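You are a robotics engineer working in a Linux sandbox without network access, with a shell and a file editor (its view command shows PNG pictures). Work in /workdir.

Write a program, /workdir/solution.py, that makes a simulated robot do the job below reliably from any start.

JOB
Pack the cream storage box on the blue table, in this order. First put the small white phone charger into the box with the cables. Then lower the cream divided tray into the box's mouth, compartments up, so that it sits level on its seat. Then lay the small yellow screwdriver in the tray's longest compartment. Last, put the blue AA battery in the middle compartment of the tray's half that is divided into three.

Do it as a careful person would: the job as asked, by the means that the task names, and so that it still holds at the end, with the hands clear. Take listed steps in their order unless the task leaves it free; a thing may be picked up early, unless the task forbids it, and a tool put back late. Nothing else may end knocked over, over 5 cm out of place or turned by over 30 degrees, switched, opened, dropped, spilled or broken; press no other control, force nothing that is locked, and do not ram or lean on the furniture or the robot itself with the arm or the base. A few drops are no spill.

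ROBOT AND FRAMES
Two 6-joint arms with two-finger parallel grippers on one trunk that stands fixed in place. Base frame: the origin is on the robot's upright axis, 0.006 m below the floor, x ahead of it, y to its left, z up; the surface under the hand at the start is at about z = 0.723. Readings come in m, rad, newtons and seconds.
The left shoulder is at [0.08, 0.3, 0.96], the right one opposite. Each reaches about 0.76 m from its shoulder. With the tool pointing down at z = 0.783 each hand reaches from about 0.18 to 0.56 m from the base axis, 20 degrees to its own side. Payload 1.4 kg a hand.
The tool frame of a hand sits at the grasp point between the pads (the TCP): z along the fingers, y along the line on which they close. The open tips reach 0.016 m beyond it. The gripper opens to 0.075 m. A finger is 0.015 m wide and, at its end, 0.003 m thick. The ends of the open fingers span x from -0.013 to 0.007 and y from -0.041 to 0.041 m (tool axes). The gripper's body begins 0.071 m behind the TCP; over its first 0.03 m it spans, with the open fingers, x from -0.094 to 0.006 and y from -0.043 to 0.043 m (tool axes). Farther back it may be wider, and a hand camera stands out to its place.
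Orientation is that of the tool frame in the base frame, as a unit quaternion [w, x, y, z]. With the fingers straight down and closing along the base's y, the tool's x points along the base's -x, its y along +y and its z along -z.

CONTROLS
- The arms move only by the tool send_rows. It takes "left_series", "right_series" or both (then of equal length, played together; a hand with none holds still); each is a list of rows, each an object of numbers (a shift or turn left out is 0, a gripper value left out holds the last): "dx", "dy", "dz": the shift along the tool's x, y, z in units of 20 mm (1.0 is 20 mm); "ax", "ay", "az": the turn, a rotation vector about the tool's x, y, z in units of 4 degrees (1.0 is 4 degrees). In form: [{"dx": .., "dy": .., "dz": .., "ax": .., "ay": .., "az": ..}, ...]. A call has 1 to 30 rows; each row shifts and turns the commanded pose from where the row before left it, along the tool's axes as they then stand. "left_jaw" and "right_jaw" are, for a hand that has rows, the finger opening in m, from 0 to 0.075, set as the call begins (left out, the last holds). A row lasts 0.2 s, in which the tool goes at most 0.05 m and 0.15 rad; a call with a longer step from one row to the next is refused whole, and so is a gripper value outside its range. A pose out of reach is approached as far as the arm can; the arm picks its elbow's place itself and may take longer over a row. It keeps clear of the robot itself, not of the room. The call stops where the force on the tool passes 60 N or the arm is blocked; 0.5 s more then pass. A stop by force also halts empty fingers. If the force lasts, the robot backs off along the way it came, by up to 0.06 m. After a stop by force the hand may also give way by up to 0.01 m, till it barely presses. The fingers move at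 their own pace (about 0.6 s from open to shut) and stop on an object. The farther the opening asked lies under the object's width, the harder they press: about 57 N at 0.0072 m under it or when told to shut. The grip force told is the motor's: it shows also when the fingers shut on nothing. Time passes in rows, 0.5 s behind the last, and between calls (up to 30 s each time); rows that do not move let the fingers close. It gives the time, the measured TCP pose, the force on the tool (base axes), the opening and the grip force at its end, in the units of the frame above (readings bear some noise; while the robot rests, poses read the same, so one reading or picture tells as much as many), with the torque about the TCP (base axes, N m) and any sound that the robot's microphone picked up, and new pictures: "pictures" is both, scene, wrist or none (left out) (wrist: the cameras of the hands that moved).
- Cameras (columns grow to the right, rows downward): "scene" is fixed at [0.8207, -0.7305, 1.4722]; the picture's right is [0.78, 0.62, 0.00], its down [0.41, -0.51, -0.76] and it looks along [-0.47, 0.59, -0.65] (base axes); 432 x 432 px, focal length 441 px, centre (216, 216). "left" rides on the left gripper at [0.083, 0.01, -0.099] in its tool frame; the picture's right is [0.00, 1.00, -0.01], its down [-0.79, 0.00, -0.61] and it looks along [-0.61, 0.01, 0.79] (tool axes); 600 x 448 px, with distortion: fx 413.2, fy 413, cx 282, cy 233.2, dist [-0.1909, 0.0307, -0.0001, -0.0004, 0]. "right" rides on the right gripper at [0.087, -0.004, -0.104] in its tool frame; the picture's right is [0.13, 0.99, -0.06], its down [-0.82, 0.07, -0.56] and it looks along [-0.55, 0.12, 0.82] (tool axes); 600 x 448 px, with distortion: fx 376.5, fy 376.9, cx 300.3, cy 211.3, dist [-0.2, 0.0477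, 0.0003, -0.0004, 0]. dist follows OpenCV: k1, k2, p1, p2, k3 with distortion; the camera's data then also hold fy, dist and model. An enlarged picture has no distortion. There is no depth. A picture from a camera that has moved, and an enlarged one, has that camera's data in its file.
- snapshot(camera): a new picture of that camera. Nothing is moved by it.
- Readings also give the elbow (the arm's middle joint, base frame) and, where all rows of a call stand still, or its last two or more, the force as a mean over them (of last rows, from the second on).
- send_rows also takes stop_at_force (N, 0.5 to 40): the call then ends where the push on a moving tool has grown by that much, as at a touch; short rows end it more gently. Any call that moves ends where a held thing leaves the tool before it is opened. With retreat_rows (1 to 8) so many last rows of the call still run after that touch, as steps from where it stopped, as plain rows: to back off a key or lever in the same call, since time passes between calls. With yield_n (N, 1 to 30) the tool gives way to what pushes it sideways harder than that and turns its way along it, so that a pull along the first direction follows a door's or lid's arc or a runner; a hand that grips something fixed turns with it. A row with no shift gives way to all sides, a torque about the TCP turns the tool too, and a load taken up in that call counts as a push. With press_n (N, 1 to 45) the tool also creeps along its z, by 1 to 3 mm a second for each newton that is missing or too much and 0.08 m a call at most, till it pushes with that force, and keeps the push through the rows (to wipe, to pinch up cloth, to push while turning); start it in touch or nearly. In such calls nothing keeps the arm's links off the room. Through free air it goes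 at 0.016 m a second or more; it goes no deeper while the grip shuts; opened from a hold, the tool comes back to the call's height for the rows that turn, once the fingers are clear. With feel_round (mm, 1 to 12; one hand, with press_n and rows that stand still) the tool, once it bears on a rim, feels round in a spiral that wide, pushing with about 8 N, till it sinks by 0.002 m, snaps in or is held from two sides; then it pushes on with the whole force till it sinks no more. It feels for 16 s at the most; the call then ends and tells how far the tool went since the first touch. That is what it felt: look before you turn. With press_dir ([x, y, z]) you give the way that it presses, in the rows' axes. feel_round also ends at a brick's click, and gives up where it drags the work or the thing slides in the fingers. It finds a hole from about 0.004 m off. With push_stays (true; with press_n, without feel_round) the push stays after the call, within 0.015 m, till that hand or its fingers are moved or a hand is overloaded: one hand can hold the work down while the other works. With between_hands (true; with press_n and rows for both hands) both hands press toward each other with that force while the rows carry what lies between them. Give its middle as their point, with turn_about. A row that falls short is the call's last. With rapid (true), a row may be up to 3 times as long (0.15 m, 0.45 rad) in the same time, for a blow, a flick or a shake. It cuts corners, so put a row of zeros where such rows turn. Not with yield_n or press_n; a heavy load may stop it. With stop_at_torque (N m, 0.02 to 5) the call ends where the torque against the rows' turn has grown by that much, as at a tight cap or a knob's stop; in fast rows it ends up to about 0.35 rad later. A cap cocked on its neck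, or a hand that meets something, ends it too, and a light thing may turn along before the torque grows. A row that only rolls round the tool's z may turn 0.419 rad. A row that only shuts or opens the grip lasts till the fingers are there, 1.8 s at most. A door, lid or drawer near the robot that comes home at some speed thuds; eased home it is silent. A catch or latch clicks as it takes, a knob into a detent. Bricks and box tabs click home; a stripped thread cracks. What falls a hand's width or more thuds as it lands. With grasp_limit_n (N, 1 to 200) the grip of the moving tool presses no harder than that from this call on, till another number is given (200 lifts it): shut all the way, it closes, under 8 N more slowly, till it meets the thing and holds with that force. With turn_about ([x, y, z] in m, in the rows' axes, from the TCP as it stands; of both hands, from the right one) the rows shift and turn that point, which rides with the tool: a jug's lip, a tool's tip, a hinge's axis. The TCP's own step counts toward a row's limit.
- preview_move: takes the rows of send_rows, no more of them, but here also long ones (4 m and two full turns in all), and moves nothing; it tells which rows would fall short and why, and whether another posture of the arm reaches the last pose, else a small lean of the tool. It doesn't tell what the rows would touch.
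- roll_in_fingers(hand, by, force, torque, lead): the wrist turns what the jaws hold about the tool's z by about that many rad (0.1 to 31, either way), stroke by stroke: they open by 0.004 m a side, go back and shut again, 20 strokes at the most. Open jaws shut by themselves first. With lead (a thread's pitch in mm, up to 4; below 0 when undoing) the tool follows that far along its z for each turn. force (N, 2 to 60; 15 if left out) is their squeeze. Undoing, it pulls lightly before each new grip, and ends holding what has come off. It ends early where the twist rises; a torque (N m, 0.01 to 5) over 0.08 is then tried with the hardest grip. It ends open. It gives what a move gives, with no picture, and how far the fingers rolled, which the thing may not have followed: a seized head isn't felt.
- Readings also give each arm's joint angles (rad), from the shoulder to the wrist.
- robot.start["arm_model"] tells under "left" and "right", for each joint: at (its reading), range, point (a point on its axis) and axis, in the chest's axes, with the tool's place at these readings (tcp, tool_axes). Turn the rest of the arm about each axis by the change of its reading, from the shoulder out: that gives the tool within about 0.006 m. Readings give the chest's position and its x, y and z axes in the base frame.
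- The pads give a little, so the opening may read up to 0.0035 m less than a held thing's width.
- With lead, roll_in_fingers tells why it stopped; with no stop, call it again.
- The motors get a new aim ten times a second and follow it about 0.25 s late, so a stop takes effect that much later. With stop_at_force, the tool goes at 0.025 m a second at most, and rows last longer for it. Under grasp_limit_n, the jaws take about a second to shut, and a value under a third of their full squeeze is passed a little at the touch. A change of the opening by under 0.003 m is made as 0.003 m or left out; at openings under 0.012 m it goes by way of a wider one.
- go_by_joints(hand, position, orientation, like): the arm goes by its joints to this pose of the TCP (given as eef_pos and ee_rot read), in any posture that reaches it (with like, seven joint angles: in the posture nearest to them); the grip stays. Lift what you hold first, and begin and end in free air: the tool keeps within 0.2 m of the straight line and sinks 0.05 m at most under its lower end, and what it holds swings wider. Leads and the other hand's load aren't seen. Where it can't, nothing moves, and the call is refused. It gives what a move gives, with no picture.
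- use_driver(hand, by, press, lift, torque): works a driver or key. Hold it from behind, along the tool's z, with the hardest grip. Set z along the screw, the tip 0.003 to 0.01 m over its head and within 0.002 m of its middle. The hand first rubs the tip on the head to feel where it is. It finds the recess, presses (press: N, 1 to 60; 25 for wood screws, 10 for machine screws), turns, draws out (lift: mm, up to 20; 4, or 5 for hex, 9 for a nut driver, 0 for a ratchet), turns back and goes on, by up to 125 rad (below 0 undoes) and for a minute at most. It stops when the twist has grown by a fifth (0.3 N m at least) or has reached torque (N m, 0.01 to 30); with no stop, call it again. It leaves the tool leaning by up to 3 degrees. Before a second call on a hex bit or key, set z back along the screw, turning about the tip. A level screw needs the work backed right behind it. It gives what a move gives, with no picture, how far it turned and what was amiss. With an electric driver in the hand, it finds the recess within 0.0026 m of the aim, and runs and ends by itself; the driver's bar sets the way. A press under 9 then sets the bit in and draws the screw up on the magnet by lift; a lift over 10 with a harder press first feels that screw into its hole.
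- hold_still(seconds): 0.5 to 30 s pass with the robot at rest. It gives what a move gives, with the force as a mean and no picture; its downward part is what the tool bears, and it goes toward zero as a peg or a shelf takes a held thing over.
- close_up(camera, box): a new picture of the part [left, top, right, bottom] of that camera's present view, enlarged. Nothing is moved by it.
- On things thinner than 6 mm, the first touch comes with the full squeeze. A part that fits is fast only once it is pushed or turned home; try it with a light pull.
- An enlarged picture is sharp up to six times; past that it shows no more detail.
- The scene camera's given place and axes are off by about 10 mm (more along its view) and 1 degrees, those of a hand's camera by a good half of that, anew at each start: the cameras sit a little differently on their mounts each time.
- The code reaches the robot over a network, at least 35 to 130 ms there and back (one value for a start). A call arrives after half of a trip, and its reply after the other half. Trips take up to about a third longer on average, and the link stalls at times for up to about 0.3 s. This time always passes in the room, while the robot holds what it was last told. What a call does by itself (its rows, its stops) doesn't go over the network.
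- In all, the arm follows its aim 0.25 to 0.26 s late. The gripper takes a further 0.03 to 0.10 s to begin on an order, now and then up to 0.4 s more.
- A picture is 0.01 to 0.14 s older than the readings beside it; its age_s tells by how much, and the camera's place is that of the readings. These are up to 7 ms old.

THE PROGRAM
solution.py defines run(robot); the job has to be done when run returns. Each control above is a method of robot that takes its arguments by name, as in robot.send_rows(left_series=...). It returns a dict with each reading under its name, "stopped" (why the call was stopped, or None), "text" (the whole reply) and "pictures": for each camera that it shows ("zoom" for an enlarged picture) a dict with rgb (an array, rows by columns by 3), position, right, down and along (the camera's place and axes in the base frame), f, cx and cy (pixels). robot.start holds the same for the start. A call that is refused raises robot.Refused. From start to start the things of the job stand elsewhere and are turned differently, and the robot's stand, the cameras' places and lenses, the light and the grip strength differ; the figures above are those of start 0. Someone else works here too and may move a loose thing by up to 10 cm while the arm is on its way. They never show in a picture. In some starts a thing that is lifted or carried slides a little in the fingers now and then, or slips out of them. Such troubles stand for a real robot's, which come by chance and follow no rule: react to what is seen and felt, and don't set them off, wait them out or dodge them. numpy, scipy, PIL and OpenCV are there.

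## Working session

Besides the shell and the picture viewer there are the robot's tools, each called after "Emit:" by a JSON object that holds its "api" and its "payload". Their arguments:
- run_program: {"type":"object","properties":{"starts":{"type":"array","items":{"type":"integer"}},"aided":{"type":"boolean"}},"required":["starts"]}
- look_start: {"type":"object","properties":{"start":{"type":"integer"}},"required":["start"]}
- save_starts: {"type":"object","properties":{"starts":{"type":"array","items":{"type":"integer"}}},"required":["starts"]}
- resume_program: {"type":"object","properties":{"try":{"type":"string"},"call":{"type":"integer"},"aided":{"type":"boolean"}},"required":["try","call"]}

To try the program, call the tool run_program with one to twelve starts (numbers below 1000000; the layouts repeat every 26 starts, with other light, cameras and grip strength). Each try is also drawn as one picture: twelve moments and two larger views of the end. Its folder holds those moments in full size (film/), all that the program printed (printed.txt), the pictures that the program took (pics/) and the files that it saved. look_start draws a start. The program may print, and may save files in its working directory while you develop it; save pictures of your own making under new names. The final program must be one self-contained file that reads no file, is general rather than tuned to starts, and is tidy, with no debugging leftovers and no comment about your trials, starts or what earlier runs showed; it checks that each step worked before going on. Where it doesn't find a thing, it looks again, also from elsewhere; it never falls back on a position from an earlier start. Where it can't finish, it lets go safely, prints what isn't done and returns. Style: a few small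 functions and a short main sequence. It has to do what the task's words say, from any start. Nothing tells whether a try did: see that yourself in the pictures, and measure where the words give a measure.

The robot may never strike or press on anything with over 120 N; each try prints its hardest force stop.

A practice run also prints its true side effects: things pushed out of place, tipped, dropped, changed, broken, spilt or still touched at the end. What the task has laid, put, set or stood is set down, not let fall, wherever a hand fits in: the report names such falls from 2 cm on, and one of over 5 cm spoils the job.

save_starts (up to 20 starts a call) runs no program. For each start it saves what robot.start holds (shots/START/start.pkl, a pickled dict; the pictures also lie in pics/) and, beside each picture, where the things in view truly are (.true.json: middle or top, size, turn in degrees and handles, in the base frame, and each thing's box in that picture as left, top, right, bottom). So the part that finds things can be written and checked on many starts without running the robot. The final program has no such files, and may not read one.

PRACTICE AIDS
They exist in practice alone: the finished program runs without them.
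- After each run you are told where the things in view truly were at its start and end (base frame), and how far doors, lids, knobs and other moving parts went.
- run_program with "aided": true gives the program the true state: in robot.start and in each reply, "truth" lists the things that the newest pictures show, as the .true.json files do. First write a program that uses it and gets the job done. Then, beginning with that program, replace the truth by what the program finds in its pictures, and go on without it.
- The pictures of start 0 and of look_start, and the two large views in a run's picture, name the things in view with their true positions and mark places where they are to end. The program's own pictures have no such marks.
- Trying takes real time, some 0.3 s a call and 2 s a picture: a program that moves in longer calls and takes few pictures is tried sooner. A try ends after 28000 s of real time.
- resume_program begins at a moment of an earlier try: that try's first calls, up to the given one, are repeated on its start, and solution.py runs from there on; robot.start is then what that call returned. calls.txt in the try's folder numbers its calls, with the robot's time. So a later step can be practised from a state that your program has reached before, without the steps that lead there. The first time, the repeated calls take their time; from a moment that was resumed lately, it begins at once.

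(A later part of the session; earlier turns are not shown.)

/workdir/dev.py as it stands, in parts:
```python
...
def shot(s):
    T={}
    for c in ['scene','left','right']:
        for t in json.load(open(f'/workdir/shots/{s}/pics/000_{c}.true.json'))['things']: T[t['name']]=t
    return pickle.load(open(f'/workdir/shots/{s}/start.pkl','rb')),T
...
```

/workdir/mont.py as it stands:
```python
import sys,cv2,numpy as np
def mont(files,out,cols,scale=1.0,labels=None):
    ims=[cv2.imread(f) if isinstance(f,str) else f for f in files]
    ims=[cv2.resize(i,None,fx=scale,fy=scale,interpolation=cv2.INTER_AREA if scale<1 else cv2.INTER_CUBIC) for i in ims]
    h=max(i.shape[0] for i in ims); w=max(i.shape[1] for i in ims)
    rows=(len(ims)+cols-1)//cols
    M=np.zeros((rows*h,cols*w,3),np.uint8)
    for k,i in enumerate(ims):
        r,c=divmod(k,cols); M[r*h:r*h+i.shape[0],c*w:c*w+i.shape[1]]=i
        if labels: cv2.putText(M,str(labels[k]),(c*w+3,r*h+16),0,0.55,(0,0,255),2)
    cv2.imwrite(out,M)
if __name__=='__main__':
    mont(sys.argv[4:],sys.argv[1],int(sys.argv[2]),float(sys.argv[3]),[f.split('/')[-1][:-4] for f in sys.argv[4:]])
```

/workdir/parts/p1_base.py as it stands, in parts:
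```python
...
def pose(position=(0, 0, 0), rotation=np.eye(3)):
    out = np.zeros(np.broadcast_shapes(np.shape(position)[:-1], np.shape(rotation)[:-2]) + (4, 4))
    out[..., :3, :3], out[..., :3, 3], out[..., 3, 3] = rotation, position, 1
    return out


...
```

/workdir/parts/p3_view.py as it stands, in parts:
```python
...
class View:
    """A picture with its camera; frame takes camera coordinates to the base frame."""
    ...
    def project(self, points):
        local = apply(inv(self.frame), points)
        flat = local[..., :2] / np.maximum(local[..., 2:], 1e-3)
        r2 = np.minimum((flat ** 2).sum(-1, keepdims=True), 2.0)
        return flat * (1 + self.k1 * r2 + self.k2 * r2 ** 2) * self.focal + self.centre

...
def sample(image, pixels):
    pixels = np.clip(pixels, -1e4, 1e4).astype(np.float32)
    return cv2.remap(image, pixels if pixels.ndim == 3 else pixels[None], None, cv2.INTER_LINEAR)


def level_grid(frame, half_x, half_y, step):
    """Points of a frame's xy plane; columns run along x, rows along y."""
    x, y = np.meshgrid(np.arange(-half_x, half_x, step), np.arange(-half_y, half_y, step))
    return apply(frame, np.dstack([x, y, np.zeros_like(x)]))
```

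```bash
cd /workdir; cat > t7.py <<'E'
from dev import *
items={}
for s in range(40):
    d,T=shot(s); items[f's{s}']=(d['pictures']['right'],T)
for st in (0,1,4,10):
    T=shot(st)[1]
    for tag,r in pickle.load(open(f'runs/004_start{st}/log.pkl','rb')):
        if tag.startswith(('right_s','right_h')): items[f'{st}{tag[5:11]}']=(r['pictures']['right'],T)
rows=[[],[],[],[]];tags='s3 s27 s33 s38 0_s0 0_h_cha 1_s0 10_s0 s26'.split()
for tag in tags:
    p,T=items[tag]; v=View(p); c=np.array(T['aa battery']['centre'])
    top=sample(cv2.GaussianBlur(v.rgb,(0,0),.7),v.project(level_grid(pose(c),.06,.06,.001)))
    g=np.float32(cv2.medianBlur(np.uint8(top),41))
    vi=lambda c:(c[...,2]-c[...,1])/(np.ptp(c,axis=-1)+5)
    u8=lambda a:cv2.applyColorMap(np.uint8(np.clip(a,0,1)*255),cv2.COLORMAP_JET)
    rows[0].append(np.uint8(top)[...,::-1].copy()); rows[1].append(u8((vi(top)-vi(g))/.4)); rows[2].append(u8(top[...,2]/(g[...,2]+1)/1.2)); rows[3].append(u8((np.log((top[...,2]+20)/(top[...,1]+20))-np.log((g[...,2]+20)/(g[...,1]+20)))/.4))
mont(sum(rows,[]),'v/a.png',len(tags),1.5,tags*4)
E
python3 t7.py
```

```text
(no output)
```

View /workdir/v/a.png

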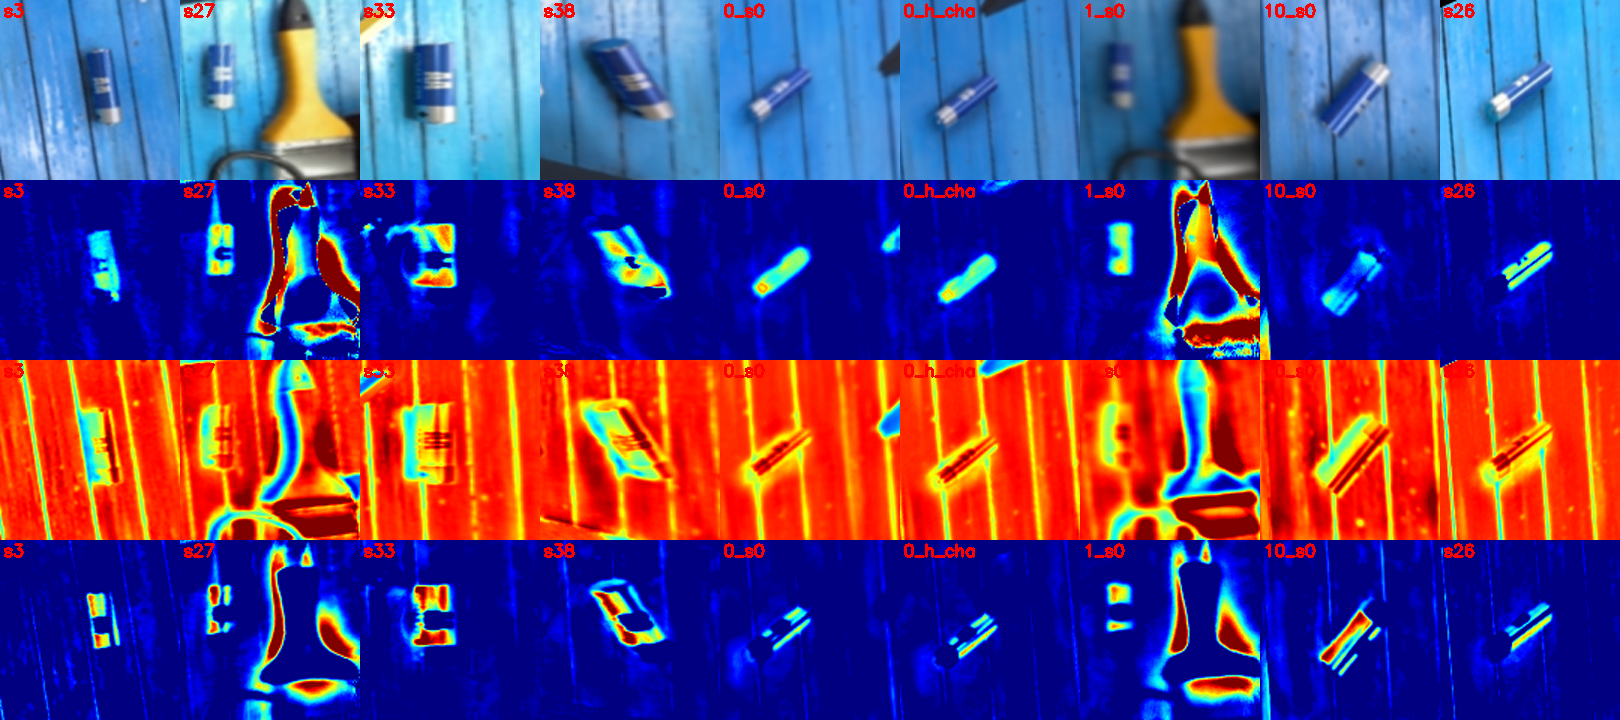

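```bash
cd /workdir && ls && wc -l parts/*
```

```text
dev.py
mont.py
parts
pics
runs
shots
solution.py
start0
t1.py
t2.py
t3.py
t4.py
t5.py
t6.py
t7.py
tab.py
v
   86 parts/p1_base.py
   45 parts/p2_kin.py
   48 parts/p3_view.py
   98 parts/p4_model.py
   96 parts/p4b_things.py
   57 parts/p5_room.py
   73 parts/x_collect.py
   57 parts/x_exp.py
  560 total
```

```bash
cd /workdir && cat parts/p1_base.py parts/p2_kin.py parts/p3_view.py
```

```text
"""Packs the storage box: charger in, tray on its seat, screwdriver and battery in the tray."""
import itertools

import cv2
import numpy as np
from numpy.linalg import inv, norm
from scipy import ndimage
from scipy.optimize import least_squares
from scipy.spatial.transform import Rotation

UP = np.array([0.0, 0.0, 1.0])


class Unfinished(Exception):
    """A step cannot be completed."""


# ---------------------------------------------------------------- poses (4 x 4 matrices, singly or in stacks)

def pose(position=(0, 0, 0), rotation=np.eye(3)):
    out = np.zeros(np.broadcast_shapes(np.shape(position)[:-1], np.shape(rotation)[:-2]) + (4, 4))
    out[..., :3, :3], out[..., :3, 3], out[..., 3, 3] = rotation, position, 1
    return out


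def turn(axis, angle):
    i, j = {"x": (1, 2), "y": (2, 0), "z": (0, 1)}[axis]
    out = pose(np.zeros(np.shape(angle) + (3,)))
    out[..., i, i] = out[..., j, j] = np.cos(angle)
    out[..., j, i], out[..., i, j] = np.sin(angle), -np.sin(angle)
    return out


def vector(*parts):
    return np.stack(np.broadcast_arrays(*parts), -1).astype(float)


def twist(step):
    return pose(step[:3], Rotation.from_rotvec(step[3:]).as_matrix())


def rotvec(frame):
    return Rotation.from_matrix(frame[..., :3, :3]).as_rotvec()


def apply(frame, points):
    moved = np.asarray(points, float) @ np.swapaxes(frame[..., :3, :3], -1, -2)
    return moved + (frame[..., :3, 3] if np.ndim(points) == 1 else frame[..., None, :3, 3])


def shifted(frame, offset):
    return pose(offset) @ frame


def yaw_of(frame):
    return np.arctan2(frame[..., 1, 0], frame[..., 0, 0])


def tilt_of(frame):
    return np.arccos(np.clip(frame[..., 2, 2], -1, 1))


def wrap(angle, period=2 * np.pi):
    return (angle + period / 2) % period - period / 2


def tool_pose(position, heading, lean=0.0, side=0.0):
    """Fingers down, the camera looking along the heading; lean tips them forward, side to the left."""
    return pose(position) @ turn("z", heading) @ turn("x", side) @ turn("y", np.pi - lean)


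def shortfall(value, wanted):
    return np.maximum(wanted - value, 0)


def best_of(cost, low, high, count=2500):
    """Minimises a cost of rows of parameters by sampling ever closer round the best rows."""
    random = np.random.default_rng(0)
    pool = random.uniform(low, high, (count, len(low)))
    for spread in (0.12, 0.08, 0.05, 0.03, 0.015, 0.008):
        elite = pool[np.argsort(cost(*pool.T))[:max(count // 100, 4)]]
        near = np.repeat(elite, 20, axis=0)
        pool = np.r_[elite, np.clip(near + random.normal(0, spread, near.shape) * np.subtract(high, low), low, high)]
    costs = cost(*pool.T)
    return pool[costs.argmin()], costs.min()


# ---------------------------------------------------------------- arm kinematics

UPPER_ARM, FOREARM, FOREARM_BEND, WRIST_LINK, SHOULDER_OFFSET = 0.264, 0.2522, 0.2402, 0.0741, 0.02
WRIST_IN_TOOL = np.array([-0.0443, 0.0, -0.166])
JOINT_LOW = np.array([-2.4, -1.2, 0.36, -1.515, -1.5, -2.04])
JOINT_HIGH = np.array([2.4, 2.0, 2.8, 1.515, 1.5, 2.04])


def joints_for(root, tool):
    """Swing, shoulder, elbow, wrist pitch, wrist yaw and roll; past full stretch the elbow leaves its range."""
    x, y, z = np.moveaxis(apply(tool, WRIST_IN_TOOL) - root, -1, 0)
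    swing = np.arctan2(y, x)
    local = turn("z", -swing) @ tool
    lean, side = np.arctan2(local[..., 0, 2], -local[..., 2, 2]), np.arcsin(np.clip(local[..., 1, 2], -1, 1))
    roll = yaw_of(turn("y", -np.pi) @ turn("x", -side) @ turn("y", lean) @ local)
    out, rise = np.hypot(x, y) - SHOULDER_OFFSET - WRIST_LINK * np.sin(lean), z + WRIST_LINK * np.cos(lean)
    cosine = (out ** 2 + rise ** 2 - UPPER_ARM ** 2 - FOREARM ** 2) / (2 * UPPER_ARM * FOREARM)
    bend = np.arccos(np.clip(cosine, -1, 1)) - 2 * shortfall(1, cosine)
    shoulder = np.arctan2(out, rise) - np.arctan2(FOREARM * np.sin(bend), UPPER_ARM + FOREARM * np.cos(bend))
    elbow = bend + FOREARM_BEND
    return vector(swing, shoulder, elbow, np.pi - lean - shoulder - elbow, side, roll)


def chain_for(root, joints):
    """The tool pose for these joints, and the places of the forearm's middle and the two wrist motors."""
    swing, shoulder, elbow, pitch, side, roll = np.moveaxis(joints, -1, 0)
    upper = pose(root) @ turn("z", swing) @ pose([SHOULDER_OFFSET, 0, 0]) @ turn("y", shoulder)
    fore = upper @ pose(UPPER_ARM * UP) @ turn("y", elbow - FOREARM_BEND) @ pose(FOREARM * UP)
    wrist = fore @ turn("y", pitch + FOREARM_BEND) @ pose(WRIST_LINK * UP)
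    places = np.stack([apply(fore, -FOREARM / 2 * UP), fore[..., :3, 3], apply(wrist, [-0.06, 0, 0])], -2)
    return wrist @ turn("x", -side) @ turn("z", roll) @ pose(-WRIST_IN_TOOL), places


def within_limits(joints):
    """The nearest joints that the arm can take; an overstretched arm keeps its direction."""
    excess = shortfall(joints[..., 2:3], JOINT_LOW[2])
    return np.clip(joints + excess * [0, -0.49, 1, -0.51, 0, 0], JOINT_LOW, JOINT_HIGH)


def strain(joints):
    """A cost that is small near a joint's limit and large past it."""
    slack = np.minimum(joints - JOINT_LOW, JOINT_HIGH - joints) * [1, 1, 0.3, 1, 1, 1]
    return (60 * shortfall(slack, 0.13) ** 2 + 200 * shortfall(slack, 0.01)).sum(-1)


# ---------------------------------------------------------------- cameras

class View:
    """A picture with its camera; frame takes camera coordinates to the base frame."""

    def __init__(self, picture):
        axes = np.column_stack([picture["right"], picture["down"], picture["along"]])
        self.frame = pose(picture["position"], Rotation.from_matrix(axes).as_matrix())
        self.rgb = np.asarray(picture["rgb"], np.float32)
        self.focal = np.array([picture["f"], picture.get("fy", picture["f"])])
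        self.centre = np.array([picture["cx"], picture["cy"]]) - 0.5
        self.k1, self.k2 = picture.get("dist", (0, 0))[:2]
        self.usable = np.ones(self.rgb.shape[:2], np.float32)
        self.tone = np.log(cv2.GaussianBlur(self.rgb @ np.float32([0.9, 0.5, -0.4]), (0, 0), 0.7).clip(0) + 25)

    @property
    def eye(self):
        return self.frame[:3, 3]

    def project(self, points):
        local = apply(inv(self.frame), points)
        flat = local[..., :2] / np.maximum(local[..., 2:], 1e-3)
        r2 = np.minimum((flat ** 2).sum(-1, keepdims=True), 2.0)
        return flat * (1 + self.k1 * r2 + self.k2 * r2 ** 2) * self.focal + self.centre

    def rays(self, pixels):
        flat = bent = (np.asarray(pixels, float) - self.centre) / self.focal
        for _ in range(12):
            r2 = (flat ** 2).sum(-1, keepdims=True)
            flat = bent / (1 + self.k1 * r2 + self.k2 * r2 ** 2)
        return np.concatenate([flat, np.ones_like(flat[..., :1])], -1) @ self.frame[:3, :3].T

    def on_level(self, pixels, height):
        rays = self.rays(pixels)
        return self.eye + rays * (height - self.eye[2]) / rays[..., 2:]


def sample(image, pixels):
    pixels = np.clip(pixels, -1e4, 1e4).astype(np.float32)
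    return cv2.remap(image, pixels if pixels.ndim == 3 else pixels[None], None, cv2.INTER_LINEAR)


def level_grid(frame, half_x, half_y, step):
    """Points of a frame's xy plane; columns run along x, rows along y."""
    x, y = np.meshgrid(np.arange(-half_x, half_x, step), np.arange(-half_y, half_y, step))
    return apply(frame, np.dstack([x, y, np.zeros_like(x)]))
```

```bash
cd /workdir && cat parts/p4_model.py parts/p4b_things.py parts/p5_room.py
```

```text
# ---------------------------------------------------------------- box and tray, found by their edges

def edges_of(outline, height, closed=True, spacing=0.005):
    """Rows of (point, direction to the bright side) along an outline whose bright side is on its left."""
    line = np.array(list(outline) + list(outline[:closed]), float)
    run = np.r_[0, np.cumsum(norm(np.diff(line, axis=0), axis=1))]
    marks = np.arange(spacing / 2, run[-1], spacing)
    here, ahead = (np.c_[np.interp(m, run, line[:, 0]), np.interp(m, run, line[:, 1])] for m in (marks, marks + 1e-5))
    left = (ahead - here)[:, ::-1] * [-1, 1] / 1e-5
    return np.c_[here, np.full(len(here), height), left, np.zeros(len(here))]


def rounded(half_x, half_y, radius, notch=0.0, notch_width=1.0):
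    """A rounded rectangle, anticlockwise, with a notch in the middle of each short side."""
    arc, dip = np.linspace(0, np.pi / 2, 9), np.linspace(0, 0.03, 11)
    quarter = np.r_[np.c_[half_x - notch * np.exp(-(dip / notch_width) ** 2), dip],
                    np.c_[half_x - radius + radius * np.cos(arc), half_y - radius + radius * np.sin(arc)]]
    half = np.r_[quarter, (quarter * [-1, 1])[:0:-1]]
    return np.r_[half, -half]


def strip(x0, y0, x1, y1):
    return [(x0, y0), (x1, y0), (x1, y1), (x0, y1)]


# Proportions at scale 1. The frame of the box or tray is in the middle of its rim, x along the long side.
TABLE_HEIGHT, BOX_HEIGHT, TRAY_HEIGHT, FLANGE = 0.75, 0.16, 0.04, 0.004
CROSS_WALL, HALF_WALL, WALL_TOP = -0.0403, 0.057, -0.004
BOX_EDGES = np.r_[edges_of(rounded(0.132, 0.096, 0.032), 0), edges_of(rounded(0.121, 0.085, 0.024)[::-1], 0)]
TRAY_EDGES = np.r_[edges_of(rounded(0.125, 0.090, 0.0306, 0.0142, 0.0122), 0),
                   edges_of(rounded(0.1176, 0.0822, 0.0266, 0.0143, 0.0157)[::-1], 0),
                   edges_of(strip(-0.098, -0.0012, -0.025, 0.0012), WALL_TOP),
                   edges_of(strip(0.042, -0.0012, 0.098, 0.0012), WALL_TOP),
                   edges_of(strip(CROSS_WALL - 0.0012, -0.075, CROSS_WALL + 0.0012, 0.075), WALL_TOP),
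                   edges_of(strip(HALF_WALL - 0.0012, 0.005, HALF_WALL + 0.0012, 0.075), WALL_TOP),
                   edges_of(strip(-0.0203, -0.0052, 0.0395, 0.0052), 0)]


def find_edges(view, model, frame, scale, reach):
    """For each model point: the picture's nearest clear edge, its normal, its clarity, and whether it is in view."""
    points = apply(frame, model[:, :3] * scale)
    inward = model[:, 3:6] @ frame[:3, :3].T
    pixels = view.project(points)
    along = view.project(points + 1e-3 * np.cross(inward, frame[:3, 2])) - pixels
    normals = along[:, ::-1] * [1, -1] / (norm(along, axis=1, keepdims=True) + 1e-9)
    span = np.maximum(reach * view.focal[0] / norm(points - view.eye, axis=1), 1.5)[:, None]
    steps = np.arange(-np.ceil(span.max()) - 2, np.ceil(span.max()) + 2.1, 0.5)
    lines = pixels[:, None] + normals[:, None] * steps[:, None]
    usable = ndimage.minimum_filter1d(sample(view.usable, lines), 5) > 0.99
    slope = ndimage.gaussian_filter1d(sample(view.tone, lines), 1.2, order=1) * 2 * usable
    peaks = (slope >= ndimage.maximum_filter1d(slope, 5)) & (np.abs(steps) <= span)
    merit = np.tanh(slope / 0.05) * peaks * (1 - 0.5 * (steps / span) ** 2)
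    rows, best = np.arange(len(model)), merit.argmax(1).clip(1, len(steps) - 2)
    low, mid, high = (slope[rows, best + k] for k in (-1, 0, 1))
    offset = steps[best] + np.clip(0.25 * (high - low) / np.maximum(2 * mid - low - high, 1e-6), -0.5, 0.5)
    clarity = np.clip((mid - 0.008) / 0.025, 0, 1) * (merit[rows, best] > 0)
    return pixels + normals * offset[:, None], normals, clarity, usable[:, len(steps) // 2]


def fit_edges(view, model, frame, scale, reaches=(0.012, 0.008, 0.005, 0.003, 0.002), level=False):
    """Moves a model onto the picture's edges: its frame, the share of it that matches and the share in view."""
    stiffness = np.array([20, 20, 20, 1e4 if level else 8, 1e4 if level else 8, 2])
    for reach in reaches:
        found, normals, clarity, _ = find_edges(view, model, frame, scale, reach)
        width = max(0.3 * reach * view.focal[0] / norm(frame[:3, 3] - view.eye), 0.6)

        def misses(step):
            return ((view.project(apply(frame @ twist(step), model[:, :3] * scale)) - found) * normals).sum(1)

        step, start = np.zeros(6), misses(np.zeros(6))
        slopes = np.column_stack([(misses(1e-4 * unit) - start) / 1e-4 for unit in np.eye(6)])
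        for spread in (3, 2, 1.5, 1, 1, 1):
            weighted = slopes.T * clarity / (1 + ((start + slopes @ step) / (width * spread)) ** 2) ** 2
            step = np.linalg.solve(weighted @ slopes + np.diag((stiffness * width) ** 2), -weighted @ start)
        frame = frame @ twist(step)
    _, _, clarity, seen = find_edges(view, model, frame, scale, 0.001)
    return frame, clarity[seen].sum() / max(seen.sum(), 1), seen.mean()


def search_edges(view, model, centre, extent, scale, yaws):
    """The level frames round a centre in which the model best matches the picture's edges."""
    step, border = 0.003 * scale, 56
    pixels = view.project(level_grid(pose(centre), extent + border * step, extent + border * step, step))
    tone, usable = sample(view.tone, pixels), cv2.erode(sample(view.usable, pixels), np.ones((3, 3)))
    slope = cv2.Sobel(tone, -1, 1, 0) + 1j * cv2.Sobel(tone, -1, 0, 1)
    strength = np.tanh(np.abs(slope) / 0.6) ** 2
    maps = [cv2.dilate(strength * np.cos(np.angle(slope) - way).clip(0) ** 6, np.ones((3, 3))) * usable
            + 0.35 * (1 - usable) for way in np.float32(np.arange(16) * np.pi / 8)]
    size, guesses = len(tone) - 2 * border, []
    for yaw in yaws:
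        cells = np.rint(apply(turn("z", yaw), model[::3, :3] * scale)[:, :2] / step).astype(int) + border
        ways = np.rint((np.arctan2(model[::3, 4], model[::3, 3]) + yaw) * 8 / np.pi).astype(int) % 16
        score = sum(maps[way][y:y + size, x:x + size] for (x, y), way in zip(cells, ways))
        _, best, _, cell = cv2.minMaxLoc(cv2.blur(score, (3, 3)))
        guesses.append((best, pose(centre + np.r_[np.array(cell) * step - extent, 0]) @ turn("z", yaw), scale))
    return sorted(guesses, key=lambda guess: -guess[0])[:4]


# ---------------------------------------------------------------- small things, found by colour and shape

def disk(width):
    return cv2.getStructuringElement(cv2.MORPH_ELLIPSE, (width, width))


def warmth(rgb):
    """From about -0.6 for the blue table through 0 for grey to 0.7 for yellow."""
    return (rgb[..., :2].mean(-1) - rgb[..., 2]) / (rgb.max(-1) + 10)


def is_white(rgb, ground):
    return (warmth(rgb) > -0.25) & (warmth(rgb) < 0.3) & (rgb[..., 0] > 50)


def is_yellow(rgb, ground):
    return (warmth(rgb) > np.maximum(warmth(ground) + 0.13, 0.08)) & (rgb[..., 1] > 0.5 * rgb[..., 0] + 25)


def is_deep_blue(rgb, ground):
    def violet(colour):
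        return (colour[..., 2] - colour[..., 1]) / (np.ptp(colour, axis=-1) + 5)

    stands_out = (violet(rgb) > violet(ground) + 0.1) & (rgb[..., 1] < 0.9 * ground[..., 1])
    return (warmth(rgb) < -0.22) & (rgb[..., 2] > 45) & (stands_out | (warmth(ground) > -0.1))


class Thing:
    """A body with its long axis along x, and thin metal parts (the tail) at its +x end."""

    def __init__(self, name, colour, least_warmth, size, squareness, tail):
        self.name, self.colour, self.least_warmth, self.tail = name, colour, least_warmth, np.array(tail, float)
        self.length, self.width, self.height = size
        angles = np.arange(16) * np.pi / 8
        ring = np.c_[np.cos(angles), np.sin(angles)]
        ring = np.sign(ring) * np.abs(ring) ** (1 / squareness) * size[1:] / 2
        self.body = np.array([(end * self.length / 2, y, z) for end in (-1, 1) for y, z in ring])
        self.points = np.r_[self.body[::2], self.tail]


CHARGER = Thing("charger", is_white, -0.08, (0.032, 0.026, 0.022), 2.2,
                [(x, y, 0) for x in np.linspace(0.021, 0.032, 4) for y in (-0.0095, 0.0095)])
SCREWDRIVER = Thing("screwdriver", is_yellow, 0.45, (0.046, 0.0115, 0.0115), 1,
                    [(x, 0, 0) for x in np.linspace(0.03, 0.071, 8)])
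BATTERY = Thing("battery", is_deep_blue, -1, (0.039, 0.014, 0.014), 1,
                [(x, y, 0.003) for x in (0.024, 0.028) for y in (-0.003, 0.003)])
WAYS = np.c_[np.cos(np.arange(24) * np.pi / 12), np.sin(np.arange(24) * np.pi / 12)]


def match_outline(view, thing, outline, level, metal_at):
    """The misfit of the thing's shape to a blob's outline, and the frame in which it is least."""
    def seen_on_level(points):
        return (view.eye + (points - view.eye) * (level - view.eye[2]) / (points[..., 2:] - view.eye[2]))[..., :2]

    yaw, size = (grid.ravel() for grid in np.meshgrid(np.radians(np.arange(0, 360, 2)), np.arange(0.7, 1.3, 0.04)))
    frames = pose(np.r_[outline.mean(0), level]) @ turn("z", yaw)
    resize = pose(rotation=size[:, None, None] * np.eye(3))
    bounds = (outline @ WAYS.T).max(0) + 0.0005
    excess = bounds - (seen_on_level(apply(frames @ resize, thing.body)) @ WAYS.T).max(1)
    shift = excess @ WAYS / 12
    excess -= shift @ WAYS.T
    frames = shifted(frames, vector(*shift.T, 0))
    tail = seen_on_level(apply(frames @ resize, thing.tail))
    shows = (tail @ WAYS.T - bounds).max(-1) > 0.001
    metal = (metal_at(tail) * shows).sum(1) / (shows.sum(1) + 1)
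    misfit = excess.std(1) / 0.001 + np.abs(excess.mean(1)) / 0.002 + ((size - 1) / 0.2) ** 2 + 2 * (1 - metal)
    return misfit.min(), frames[misfit.argmin()]


def find_thing(view, thing, centre, extent, floor):
    """Candidates (misfit, frame) for a thing that lies on a level floor within extent of centre, best first."""
    level, step = floor + thing.height / 2, 0.001
    grid = level_grid(pose([centre[0], centre[1], level]), extent, extent, step)
    pixels = view.project(grid)
    top, usable = sample(cv2.GaussianBlur(view.rgb, (0, 0), 0.7), pixels), sample(view.usable, pixels) > 0.99
    if not usable.any():
        return []
    top[~usable] = np.median(top[usable], axis=0)
    ground = np.float32(cv2.medianBlur(np.uint8(top), 41))
    mask = cv2.morphologyEx(np.uint8(thing.colour(top, ground) & usable), cv2.MORPH_OPEN, disk(3))
    if thing is not CHARGER:
        mask = cv2.morphologyEx(mask, cv2.MORPH_CLOSE, disk(11))
    mask = cv2.morphologyEx(mask, cv2.MORPH_OPEN, disk(2 * int(thing.width / step / 4) + 1))
    metal = cv2.dilate(np.clip((top[..., 0] - ground[..., 0] - 10) / 40, 0, 1) * usable, disk(3))
    found = []
    for contour in cv2.findContours(mask, cv2.RETR_LIST, cv2.CHAIN_APPROX_NONE)[0]:
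        hull = cv2.convexHull(contour)
        if 0.3 < cv2.contourArea(hull) * step ** 2 / (thing.length * thing.width) < 4:
            misfit, frame = match_outline(view, thing, grid[hull[:, 0, 1], hull[:, 0, 0], :2], level,
                                          lambda places: sample(metal, (places - grid[0, 0, :2]) / step))
            inside = cv2.fillConvexPoly(np.zeros_like(mask), hull, 1) > 0
            pale = shortfall(np.percentile(warmth(top[inside]), 75), thing.least_warmth)
            found.append((misfit + 25 * pale + 8 * shortfall(mask[inside].mean(), 0.85), frame))
    return sorted(found, key=lambda candidate: candidate[0])


# ---------------------------------------------------------------- free space

def outline_distance(points, half_x, half_y, radius):
    x, y = np.abs(points[..., 0]) - half_x + radius, np.abs(points[..., 1]) - half_y + radius
    return corner_distance(x, y) - radius


def corner_distance(a, b):
    """Signed distance to the region where both a and b are below zero."""
    return np.hypot(np.maximum(a, 0), np.maximum(b, 0)) + np.minimum(np.maximum(a, b), 0)


def box_distance(local):
    taper = 0.09 * np.maximum(-local[..., 2], 0)
    inner = outline_distance(local, 0.121 - taper, 0.085 - taper, 0.024)
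    wall = corner_distance(np.abs(inner - 0.002) - 0.002, local[..., 2])
    lip = np.maximum(-inner, outline_distance(local, 0.142, 0.096, 0.045))
    return np.minimum(wall, corner_distance(lip, np.abs(local[..., 2] + 0.009) - 0.009))


def tray_distance(local):
    x, y, z = np.moveaxis(local, -1, 0)
    taper = 0.3 * np.clip(-z, 0, TRAY_HEIGHT)
    inner = outline_distance(local, 0.117 - taper - 0.014 * np.exp(-(y / 0.016) ** 2), 0.082 - taper, 0.026)
    walls = np.minimum(np.minimum(np.abs(y), np.abs(x - CROSS_WALL)), np.hypot(x - HALF_WALL, np.minimum(y, 0)))
    handle = corner_distance(np.abs(x - 0.01) - 0.03, np.hypot(y, z + 0.003) - 0.0055)
    return np.min([corner_distance(np.abs(inner - 0.004) - 0.004, z), handle,
                   corner_distance(np.maximum(walls - 0.001, inner), z - WALL_TOP)], axis=0)


class Room:
    """What is known of the workplace."""

    def __init__(self):
        self.scale, self.table, self.box, self.tray = 1.0, TABLE_HEIGHT, None, None

    def distance(self, points):
        """From each point to the robot's shoulder plate or the walls of the box and tray, whichever is nearest."""
        nearest = corner_distance(points[..., 0] - 0.125, points[..., 2] - 0.9)
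        for frame, measure in ((self.box, box_distance), (self.tray, tray_distance)):
            if frame is not None:
                nearest = np.minimum(nearest, measure(apply(inv(frame), points) / self.scale) * self.scale)
        return nearest


def hand_balls(opening):
    """The hand as rows of x, y, z and radius in the tool frame: the fingers, and the rest."""
    profile = [(0.016, -0.005, 0.003), (0.004, -0.011, 0.005), (-0.008, -0.018, 0.008), (-0.02, -0.028, 0.012),
               (-0.03, -0.039, 0.016), (-0.04, -0.05, 0.02), (-0.05, -0.065, 0.024), (-0.064, -0.085, 0.028)]
    fingers = [(x, side * (opening / 2 + thick), z, 0) for z, back, thick in profile for side in (-1, 1)
               for x in np.linspace(back, 0.005, 2 + int(-back / 0.015))]
    body = [(x, y, -0.081, 0.01) for x in np.linspace(-0.086, -0.002, 5) for y in np.linspace(-0.037, 0.037, 4)]
    body += [(-0.044, 0, z, 0.036) for z in (-0.115, -0.14, -0.17)] + [(-0.08, 0, -0.11, 0.02)]
    body += [(x, 0, -0.108, 0.011) for x in (0.01, 0.03, 0.05, 0.07)] + [(0.089, 0, -0.109, 0.021)]
    return np.array(fingers), np.array(body)
```

```bash
cd /workdir && cat dev.py parts/x_exp.py t6.py
```

```text
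import glob,pickle,json,time,sys
for _f in sorted(glob.glob('/workdir/parts/p*.py')): exec(compile(open(_f).read(),_f,'exec'))
from mont import mont
np.set_printoptions(precision=4,suppress=True,linewidth=170)
SEAT="tray seat in the storage box's mouth"
def truth_frames(T):
    tr=T['divided tray']; s=tr['size'][0]/.25
    tray=pose(np.array(tr['centre'])+[0,0,.02*s])@turn('z',np.radians(tr['yaw']))
    box=pose(np.array(T[SEAT]['top'])+[0,0,.036*s])@turn('z',np.radians(T[SEAT]['yaw']+90))
    return tray,box,s
def draw(view,items,im=None,k=1):
    if im is None: im=cv2.resize(view.rgb.astype(np.uint8)[...,::-1].copy(),None,fx=k,fy=k,interpolation=cv2.INTER_CUBIC)
    for pts,col in items:
        for p in view.project(pts):
            if np.abs(p).max()<5000: cv2.circle(im,(int(round((p[0]+.5)*k-.5)),int(round((p[1]+.5)*k-.5))),1,col,-1)
    return im
def shot(s):
    T={}
    for c in ['scene','left','right']:
        for t in json.load(open(f'/workdir/shots/{s}/pics/000_{c}.true.json'))['things']: T[t['name']]=t
    return pickle.load(open(f'/workdir/shots/{s}/start.pkl','rb')),T
def multi(v,M,F,s,r=.02,n=3):
    c=[fit_edges(v,M,shifted(F,[x,y,0]),s,(.016,.012,.008,.005,.003,.002,.002)) for x in np.linspace(-r,r,n) for y in np.linspace(-r,r,n)]
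    return max(c,key=lambda a:a[1]*a[2]**.3)
import pickle
LOG=[]
class Arm:
    def __init__(s,robot,name):
        s.robot,s.name=robot,name
        s.sign=1 if name=='left' else -1
        s.root=np.array([.06,.3*s.sign,.96]); s.read(robot.start); s.aim=s.at.copy()
    def read(s,r):
        q=r[s.name+'_ee_rot']; s.at=pose(r[s.name+'_eef_pos'],Rotation.from_quat(np.roll(q,-1)).as_matrix()); s.r=r
    def go(s,T,step=.04,**k):
        a,b=joints_for(s.root,s.aim),joints_for(s.root,T)
        if slack(b)<-.03: print('unreach',b); return
        n=1
        while True:
            P=[s.aim]+[chain_for(s.root,a+(b-a)*(i+1)/n)[0] for i in range(n)]
            D=[inv(p)@q for p,q in zip(P,P[1:])]
            if max(max(np.linalg.norm(d[:3,3])/step,np.linalg.norm(rotvec(d))/.14) for d in D)<=1: break
            n+=1
        rows=[dict(zip('dx dy dz ax ay az'.split(),map(float,np.r_[d[:3,3]/.02,np.degrees(rotvec(d))/4]))) for d in D]
        for i in range(0,n,30):
            r=s.robot.send_rows(**{s.name+'_series':rows[i:i+30]},**k)
        s.aim=T; s.read(r)
        if r['stopped']: print(r['stopped'])
def run(robot):
    np.set_printoptions(precision=1,suppress=True)
    L,R=Arm(robot,'left'),Arm(robot,'right')
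    T={t['name']:t for t in robot.start['truth']}
    d=np.radians
    tr=T['divided tray']; s=tr['size'][0]/.25
    tray=pose(np.array(tr['centre'])+[0,0,.02*s])@turn('z',d(tr['yaw']))
    c=View(robot.start['pictures']['scene'])
    def zoom(p,rad):
        u,w=c.project(p); h=c.focal[0]*rad/np.linalg.norm(p-c.eye); u,w=np.clip([u,w],h,432-h)
        r=robot.close_up(camera='scene',box=[int(u-h),int(w-h),int(u+h),int(w+h)])
        return [(t['centre'],t['yaw'],t['tilt']) for t in r['truth'] if t['name']=='divided tray']
    def see(tray):
        v=View(robot.snapshot(camera='left')['pictures']['left'])
        v.usable=1-cv2.dilate(cv2.morphologyEx((v.rgb.max(2)<70).astype(np.float32),cv2.MORPH_OPEN,np.ones((5,5))),np.ones((5,5)))
        cs=[fit_edges(v,TRAY_EDGES,shifted(tray,[x,y,0]),s) for x in (-.015,0,.015) for y in (-.015,0,.015)]
        return max(cs,key=lambda a:a[1])
    R.go(shifted(R.aim,[-.1,-.1,.08]))
    print(zoom(L.at[:3,3]+[0,0,.09],.13))
    for name,G in (('handle',tool_pose(np.array([.005,0,-.012])*s,0,0)),('end',tool_pose(np.array([-.075,0,-.018])*s,0,d(35))),('cross',tool_pose(np.array([CROSS_WALL,-.045,-.02])*s,d(90),d(45)))):
        L.go(shifted(tray@G,[0,0,.08]),left_jaw=.04)
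        for k in range(2):
            tray,q,seen=see(tray); L.go(shifted(tray@G,[0,0,.05]))
        L.go(tray@G,.012); L.go(shifted(L.aim,(tray@G-L.at)[:3,3]),.012)
        L.go(L.aim,left_jaw=0)
        t2,q,seen=see(tray); H=inv(L.at)@t2
        print(name,'open',L.r['left_opening'],L.r['left_gripper_force'],'grasp err',(inv(H)-G)[:3,3]*1000,round(q,2),round(seen,2))
        A=L.aim
        for k,dv in enumerate(([0,0,.06],[0,0,.06],[0,.04,.12],[0,0,.03])):
            L.go(shifted(A,dv),.02)
            if k==1: robot.hold_still(seconds=15)
            t2,q,seen=see(L.at@H); D=inv(L.at)@t2@inv(H)
            print('  ',round(q,2),D[:3,3]*1000,np.degrees(rotvec(D)),'lag',(L.at-L.aim)[:3,3]*1000, zoom(L.at[:3,3]+[0,0,.03],.18) if k==1 else '')
        L.go(shifted(A,[0,0,-.002]),.01); L.go(L.aim,left_jaw=.04); L.go(shifted(A,[0,0,.09]))
from dev import *
items=[]
for s in range(40):
    d,T=shot(s); items.append((f's{s}',d['pictures']['right'],T))
for st in (0,1,4,10):
    T=shot(st)[1]
    for tag,r in pickle.load(open(f'runs/004_start{st}/log.pkl','rb')):
        if tag.startswith(('right_s','right_h')): items.append((f'{st}{tag[5:11]}',r['pictures']['right'],T))
ims=[];lab=[];good={};false=[]
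for tag,p,T in items:
    v=View(p); tz=T['divided tray']['foot_top_z'][0]
    v.usable=1-cv2.dilate(cv2.morphologyEx(((v.rgb.max(2)<95)&(np.ptp(v.rgb,axis=2)<40)).astype(np.float32)*(np.arange(448)>150)[:,None].astype(np.float32),cv2.MORPH_OPEN,np.ones((7,7))),np.ones((5,5)))
    for th,n in ((CHARGER,'phone charger'),(SCREWDRIVER,'small screwdriver'),(BATTERY,'aa battery')):
        t=T[n]; c=np.array(t['centre'])
        vis=sample(v.usable,v.project(c+np.c_[WAYS*.04,np.zeros(24)])).min()>.9
        f=find_thing(v,th,[.48,-.33],.32,tz)
        ok=[(m,F) for m,F in f if norm(F[:2,3]-c[:2])<.06]
        false+=[(round(m,1),tag,th.name[0]) for m,F in f if norm(F[:2,3]-c[:2])>=.06 and m<4.5]
        e=np.degrees(wrap(yaw_of(ok[0][1])-np.radians(t['yaw']+180*(th is not SCREWDRIVER)))) if ok else 999
        if vis:
            good.setdefault(th.name,[]).append(f'{tag}:{ok[0][0]:.1f}/{e:.0f}' if ok else f'{tag}:MISS')
            if not ok or abs(e)>10 or ok[0][0]>3:
                im=draw(v,[(apply(ok[0][1],th.points),(0,0,255))] if ok else [],k=2); u,w=(v.project(c)*2).astype(int)
                ims.append(im[max(w-120,0):w+120,max(u-120,0):u+120]); lab.append(tag)
for k in good: print(k,' '.join(good[k]))
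print([f'{a} {b} {c}' for a,b,c in sorted(false)])
if ims: mont(ims[:21],'v/a.png',7,1,lab)
```

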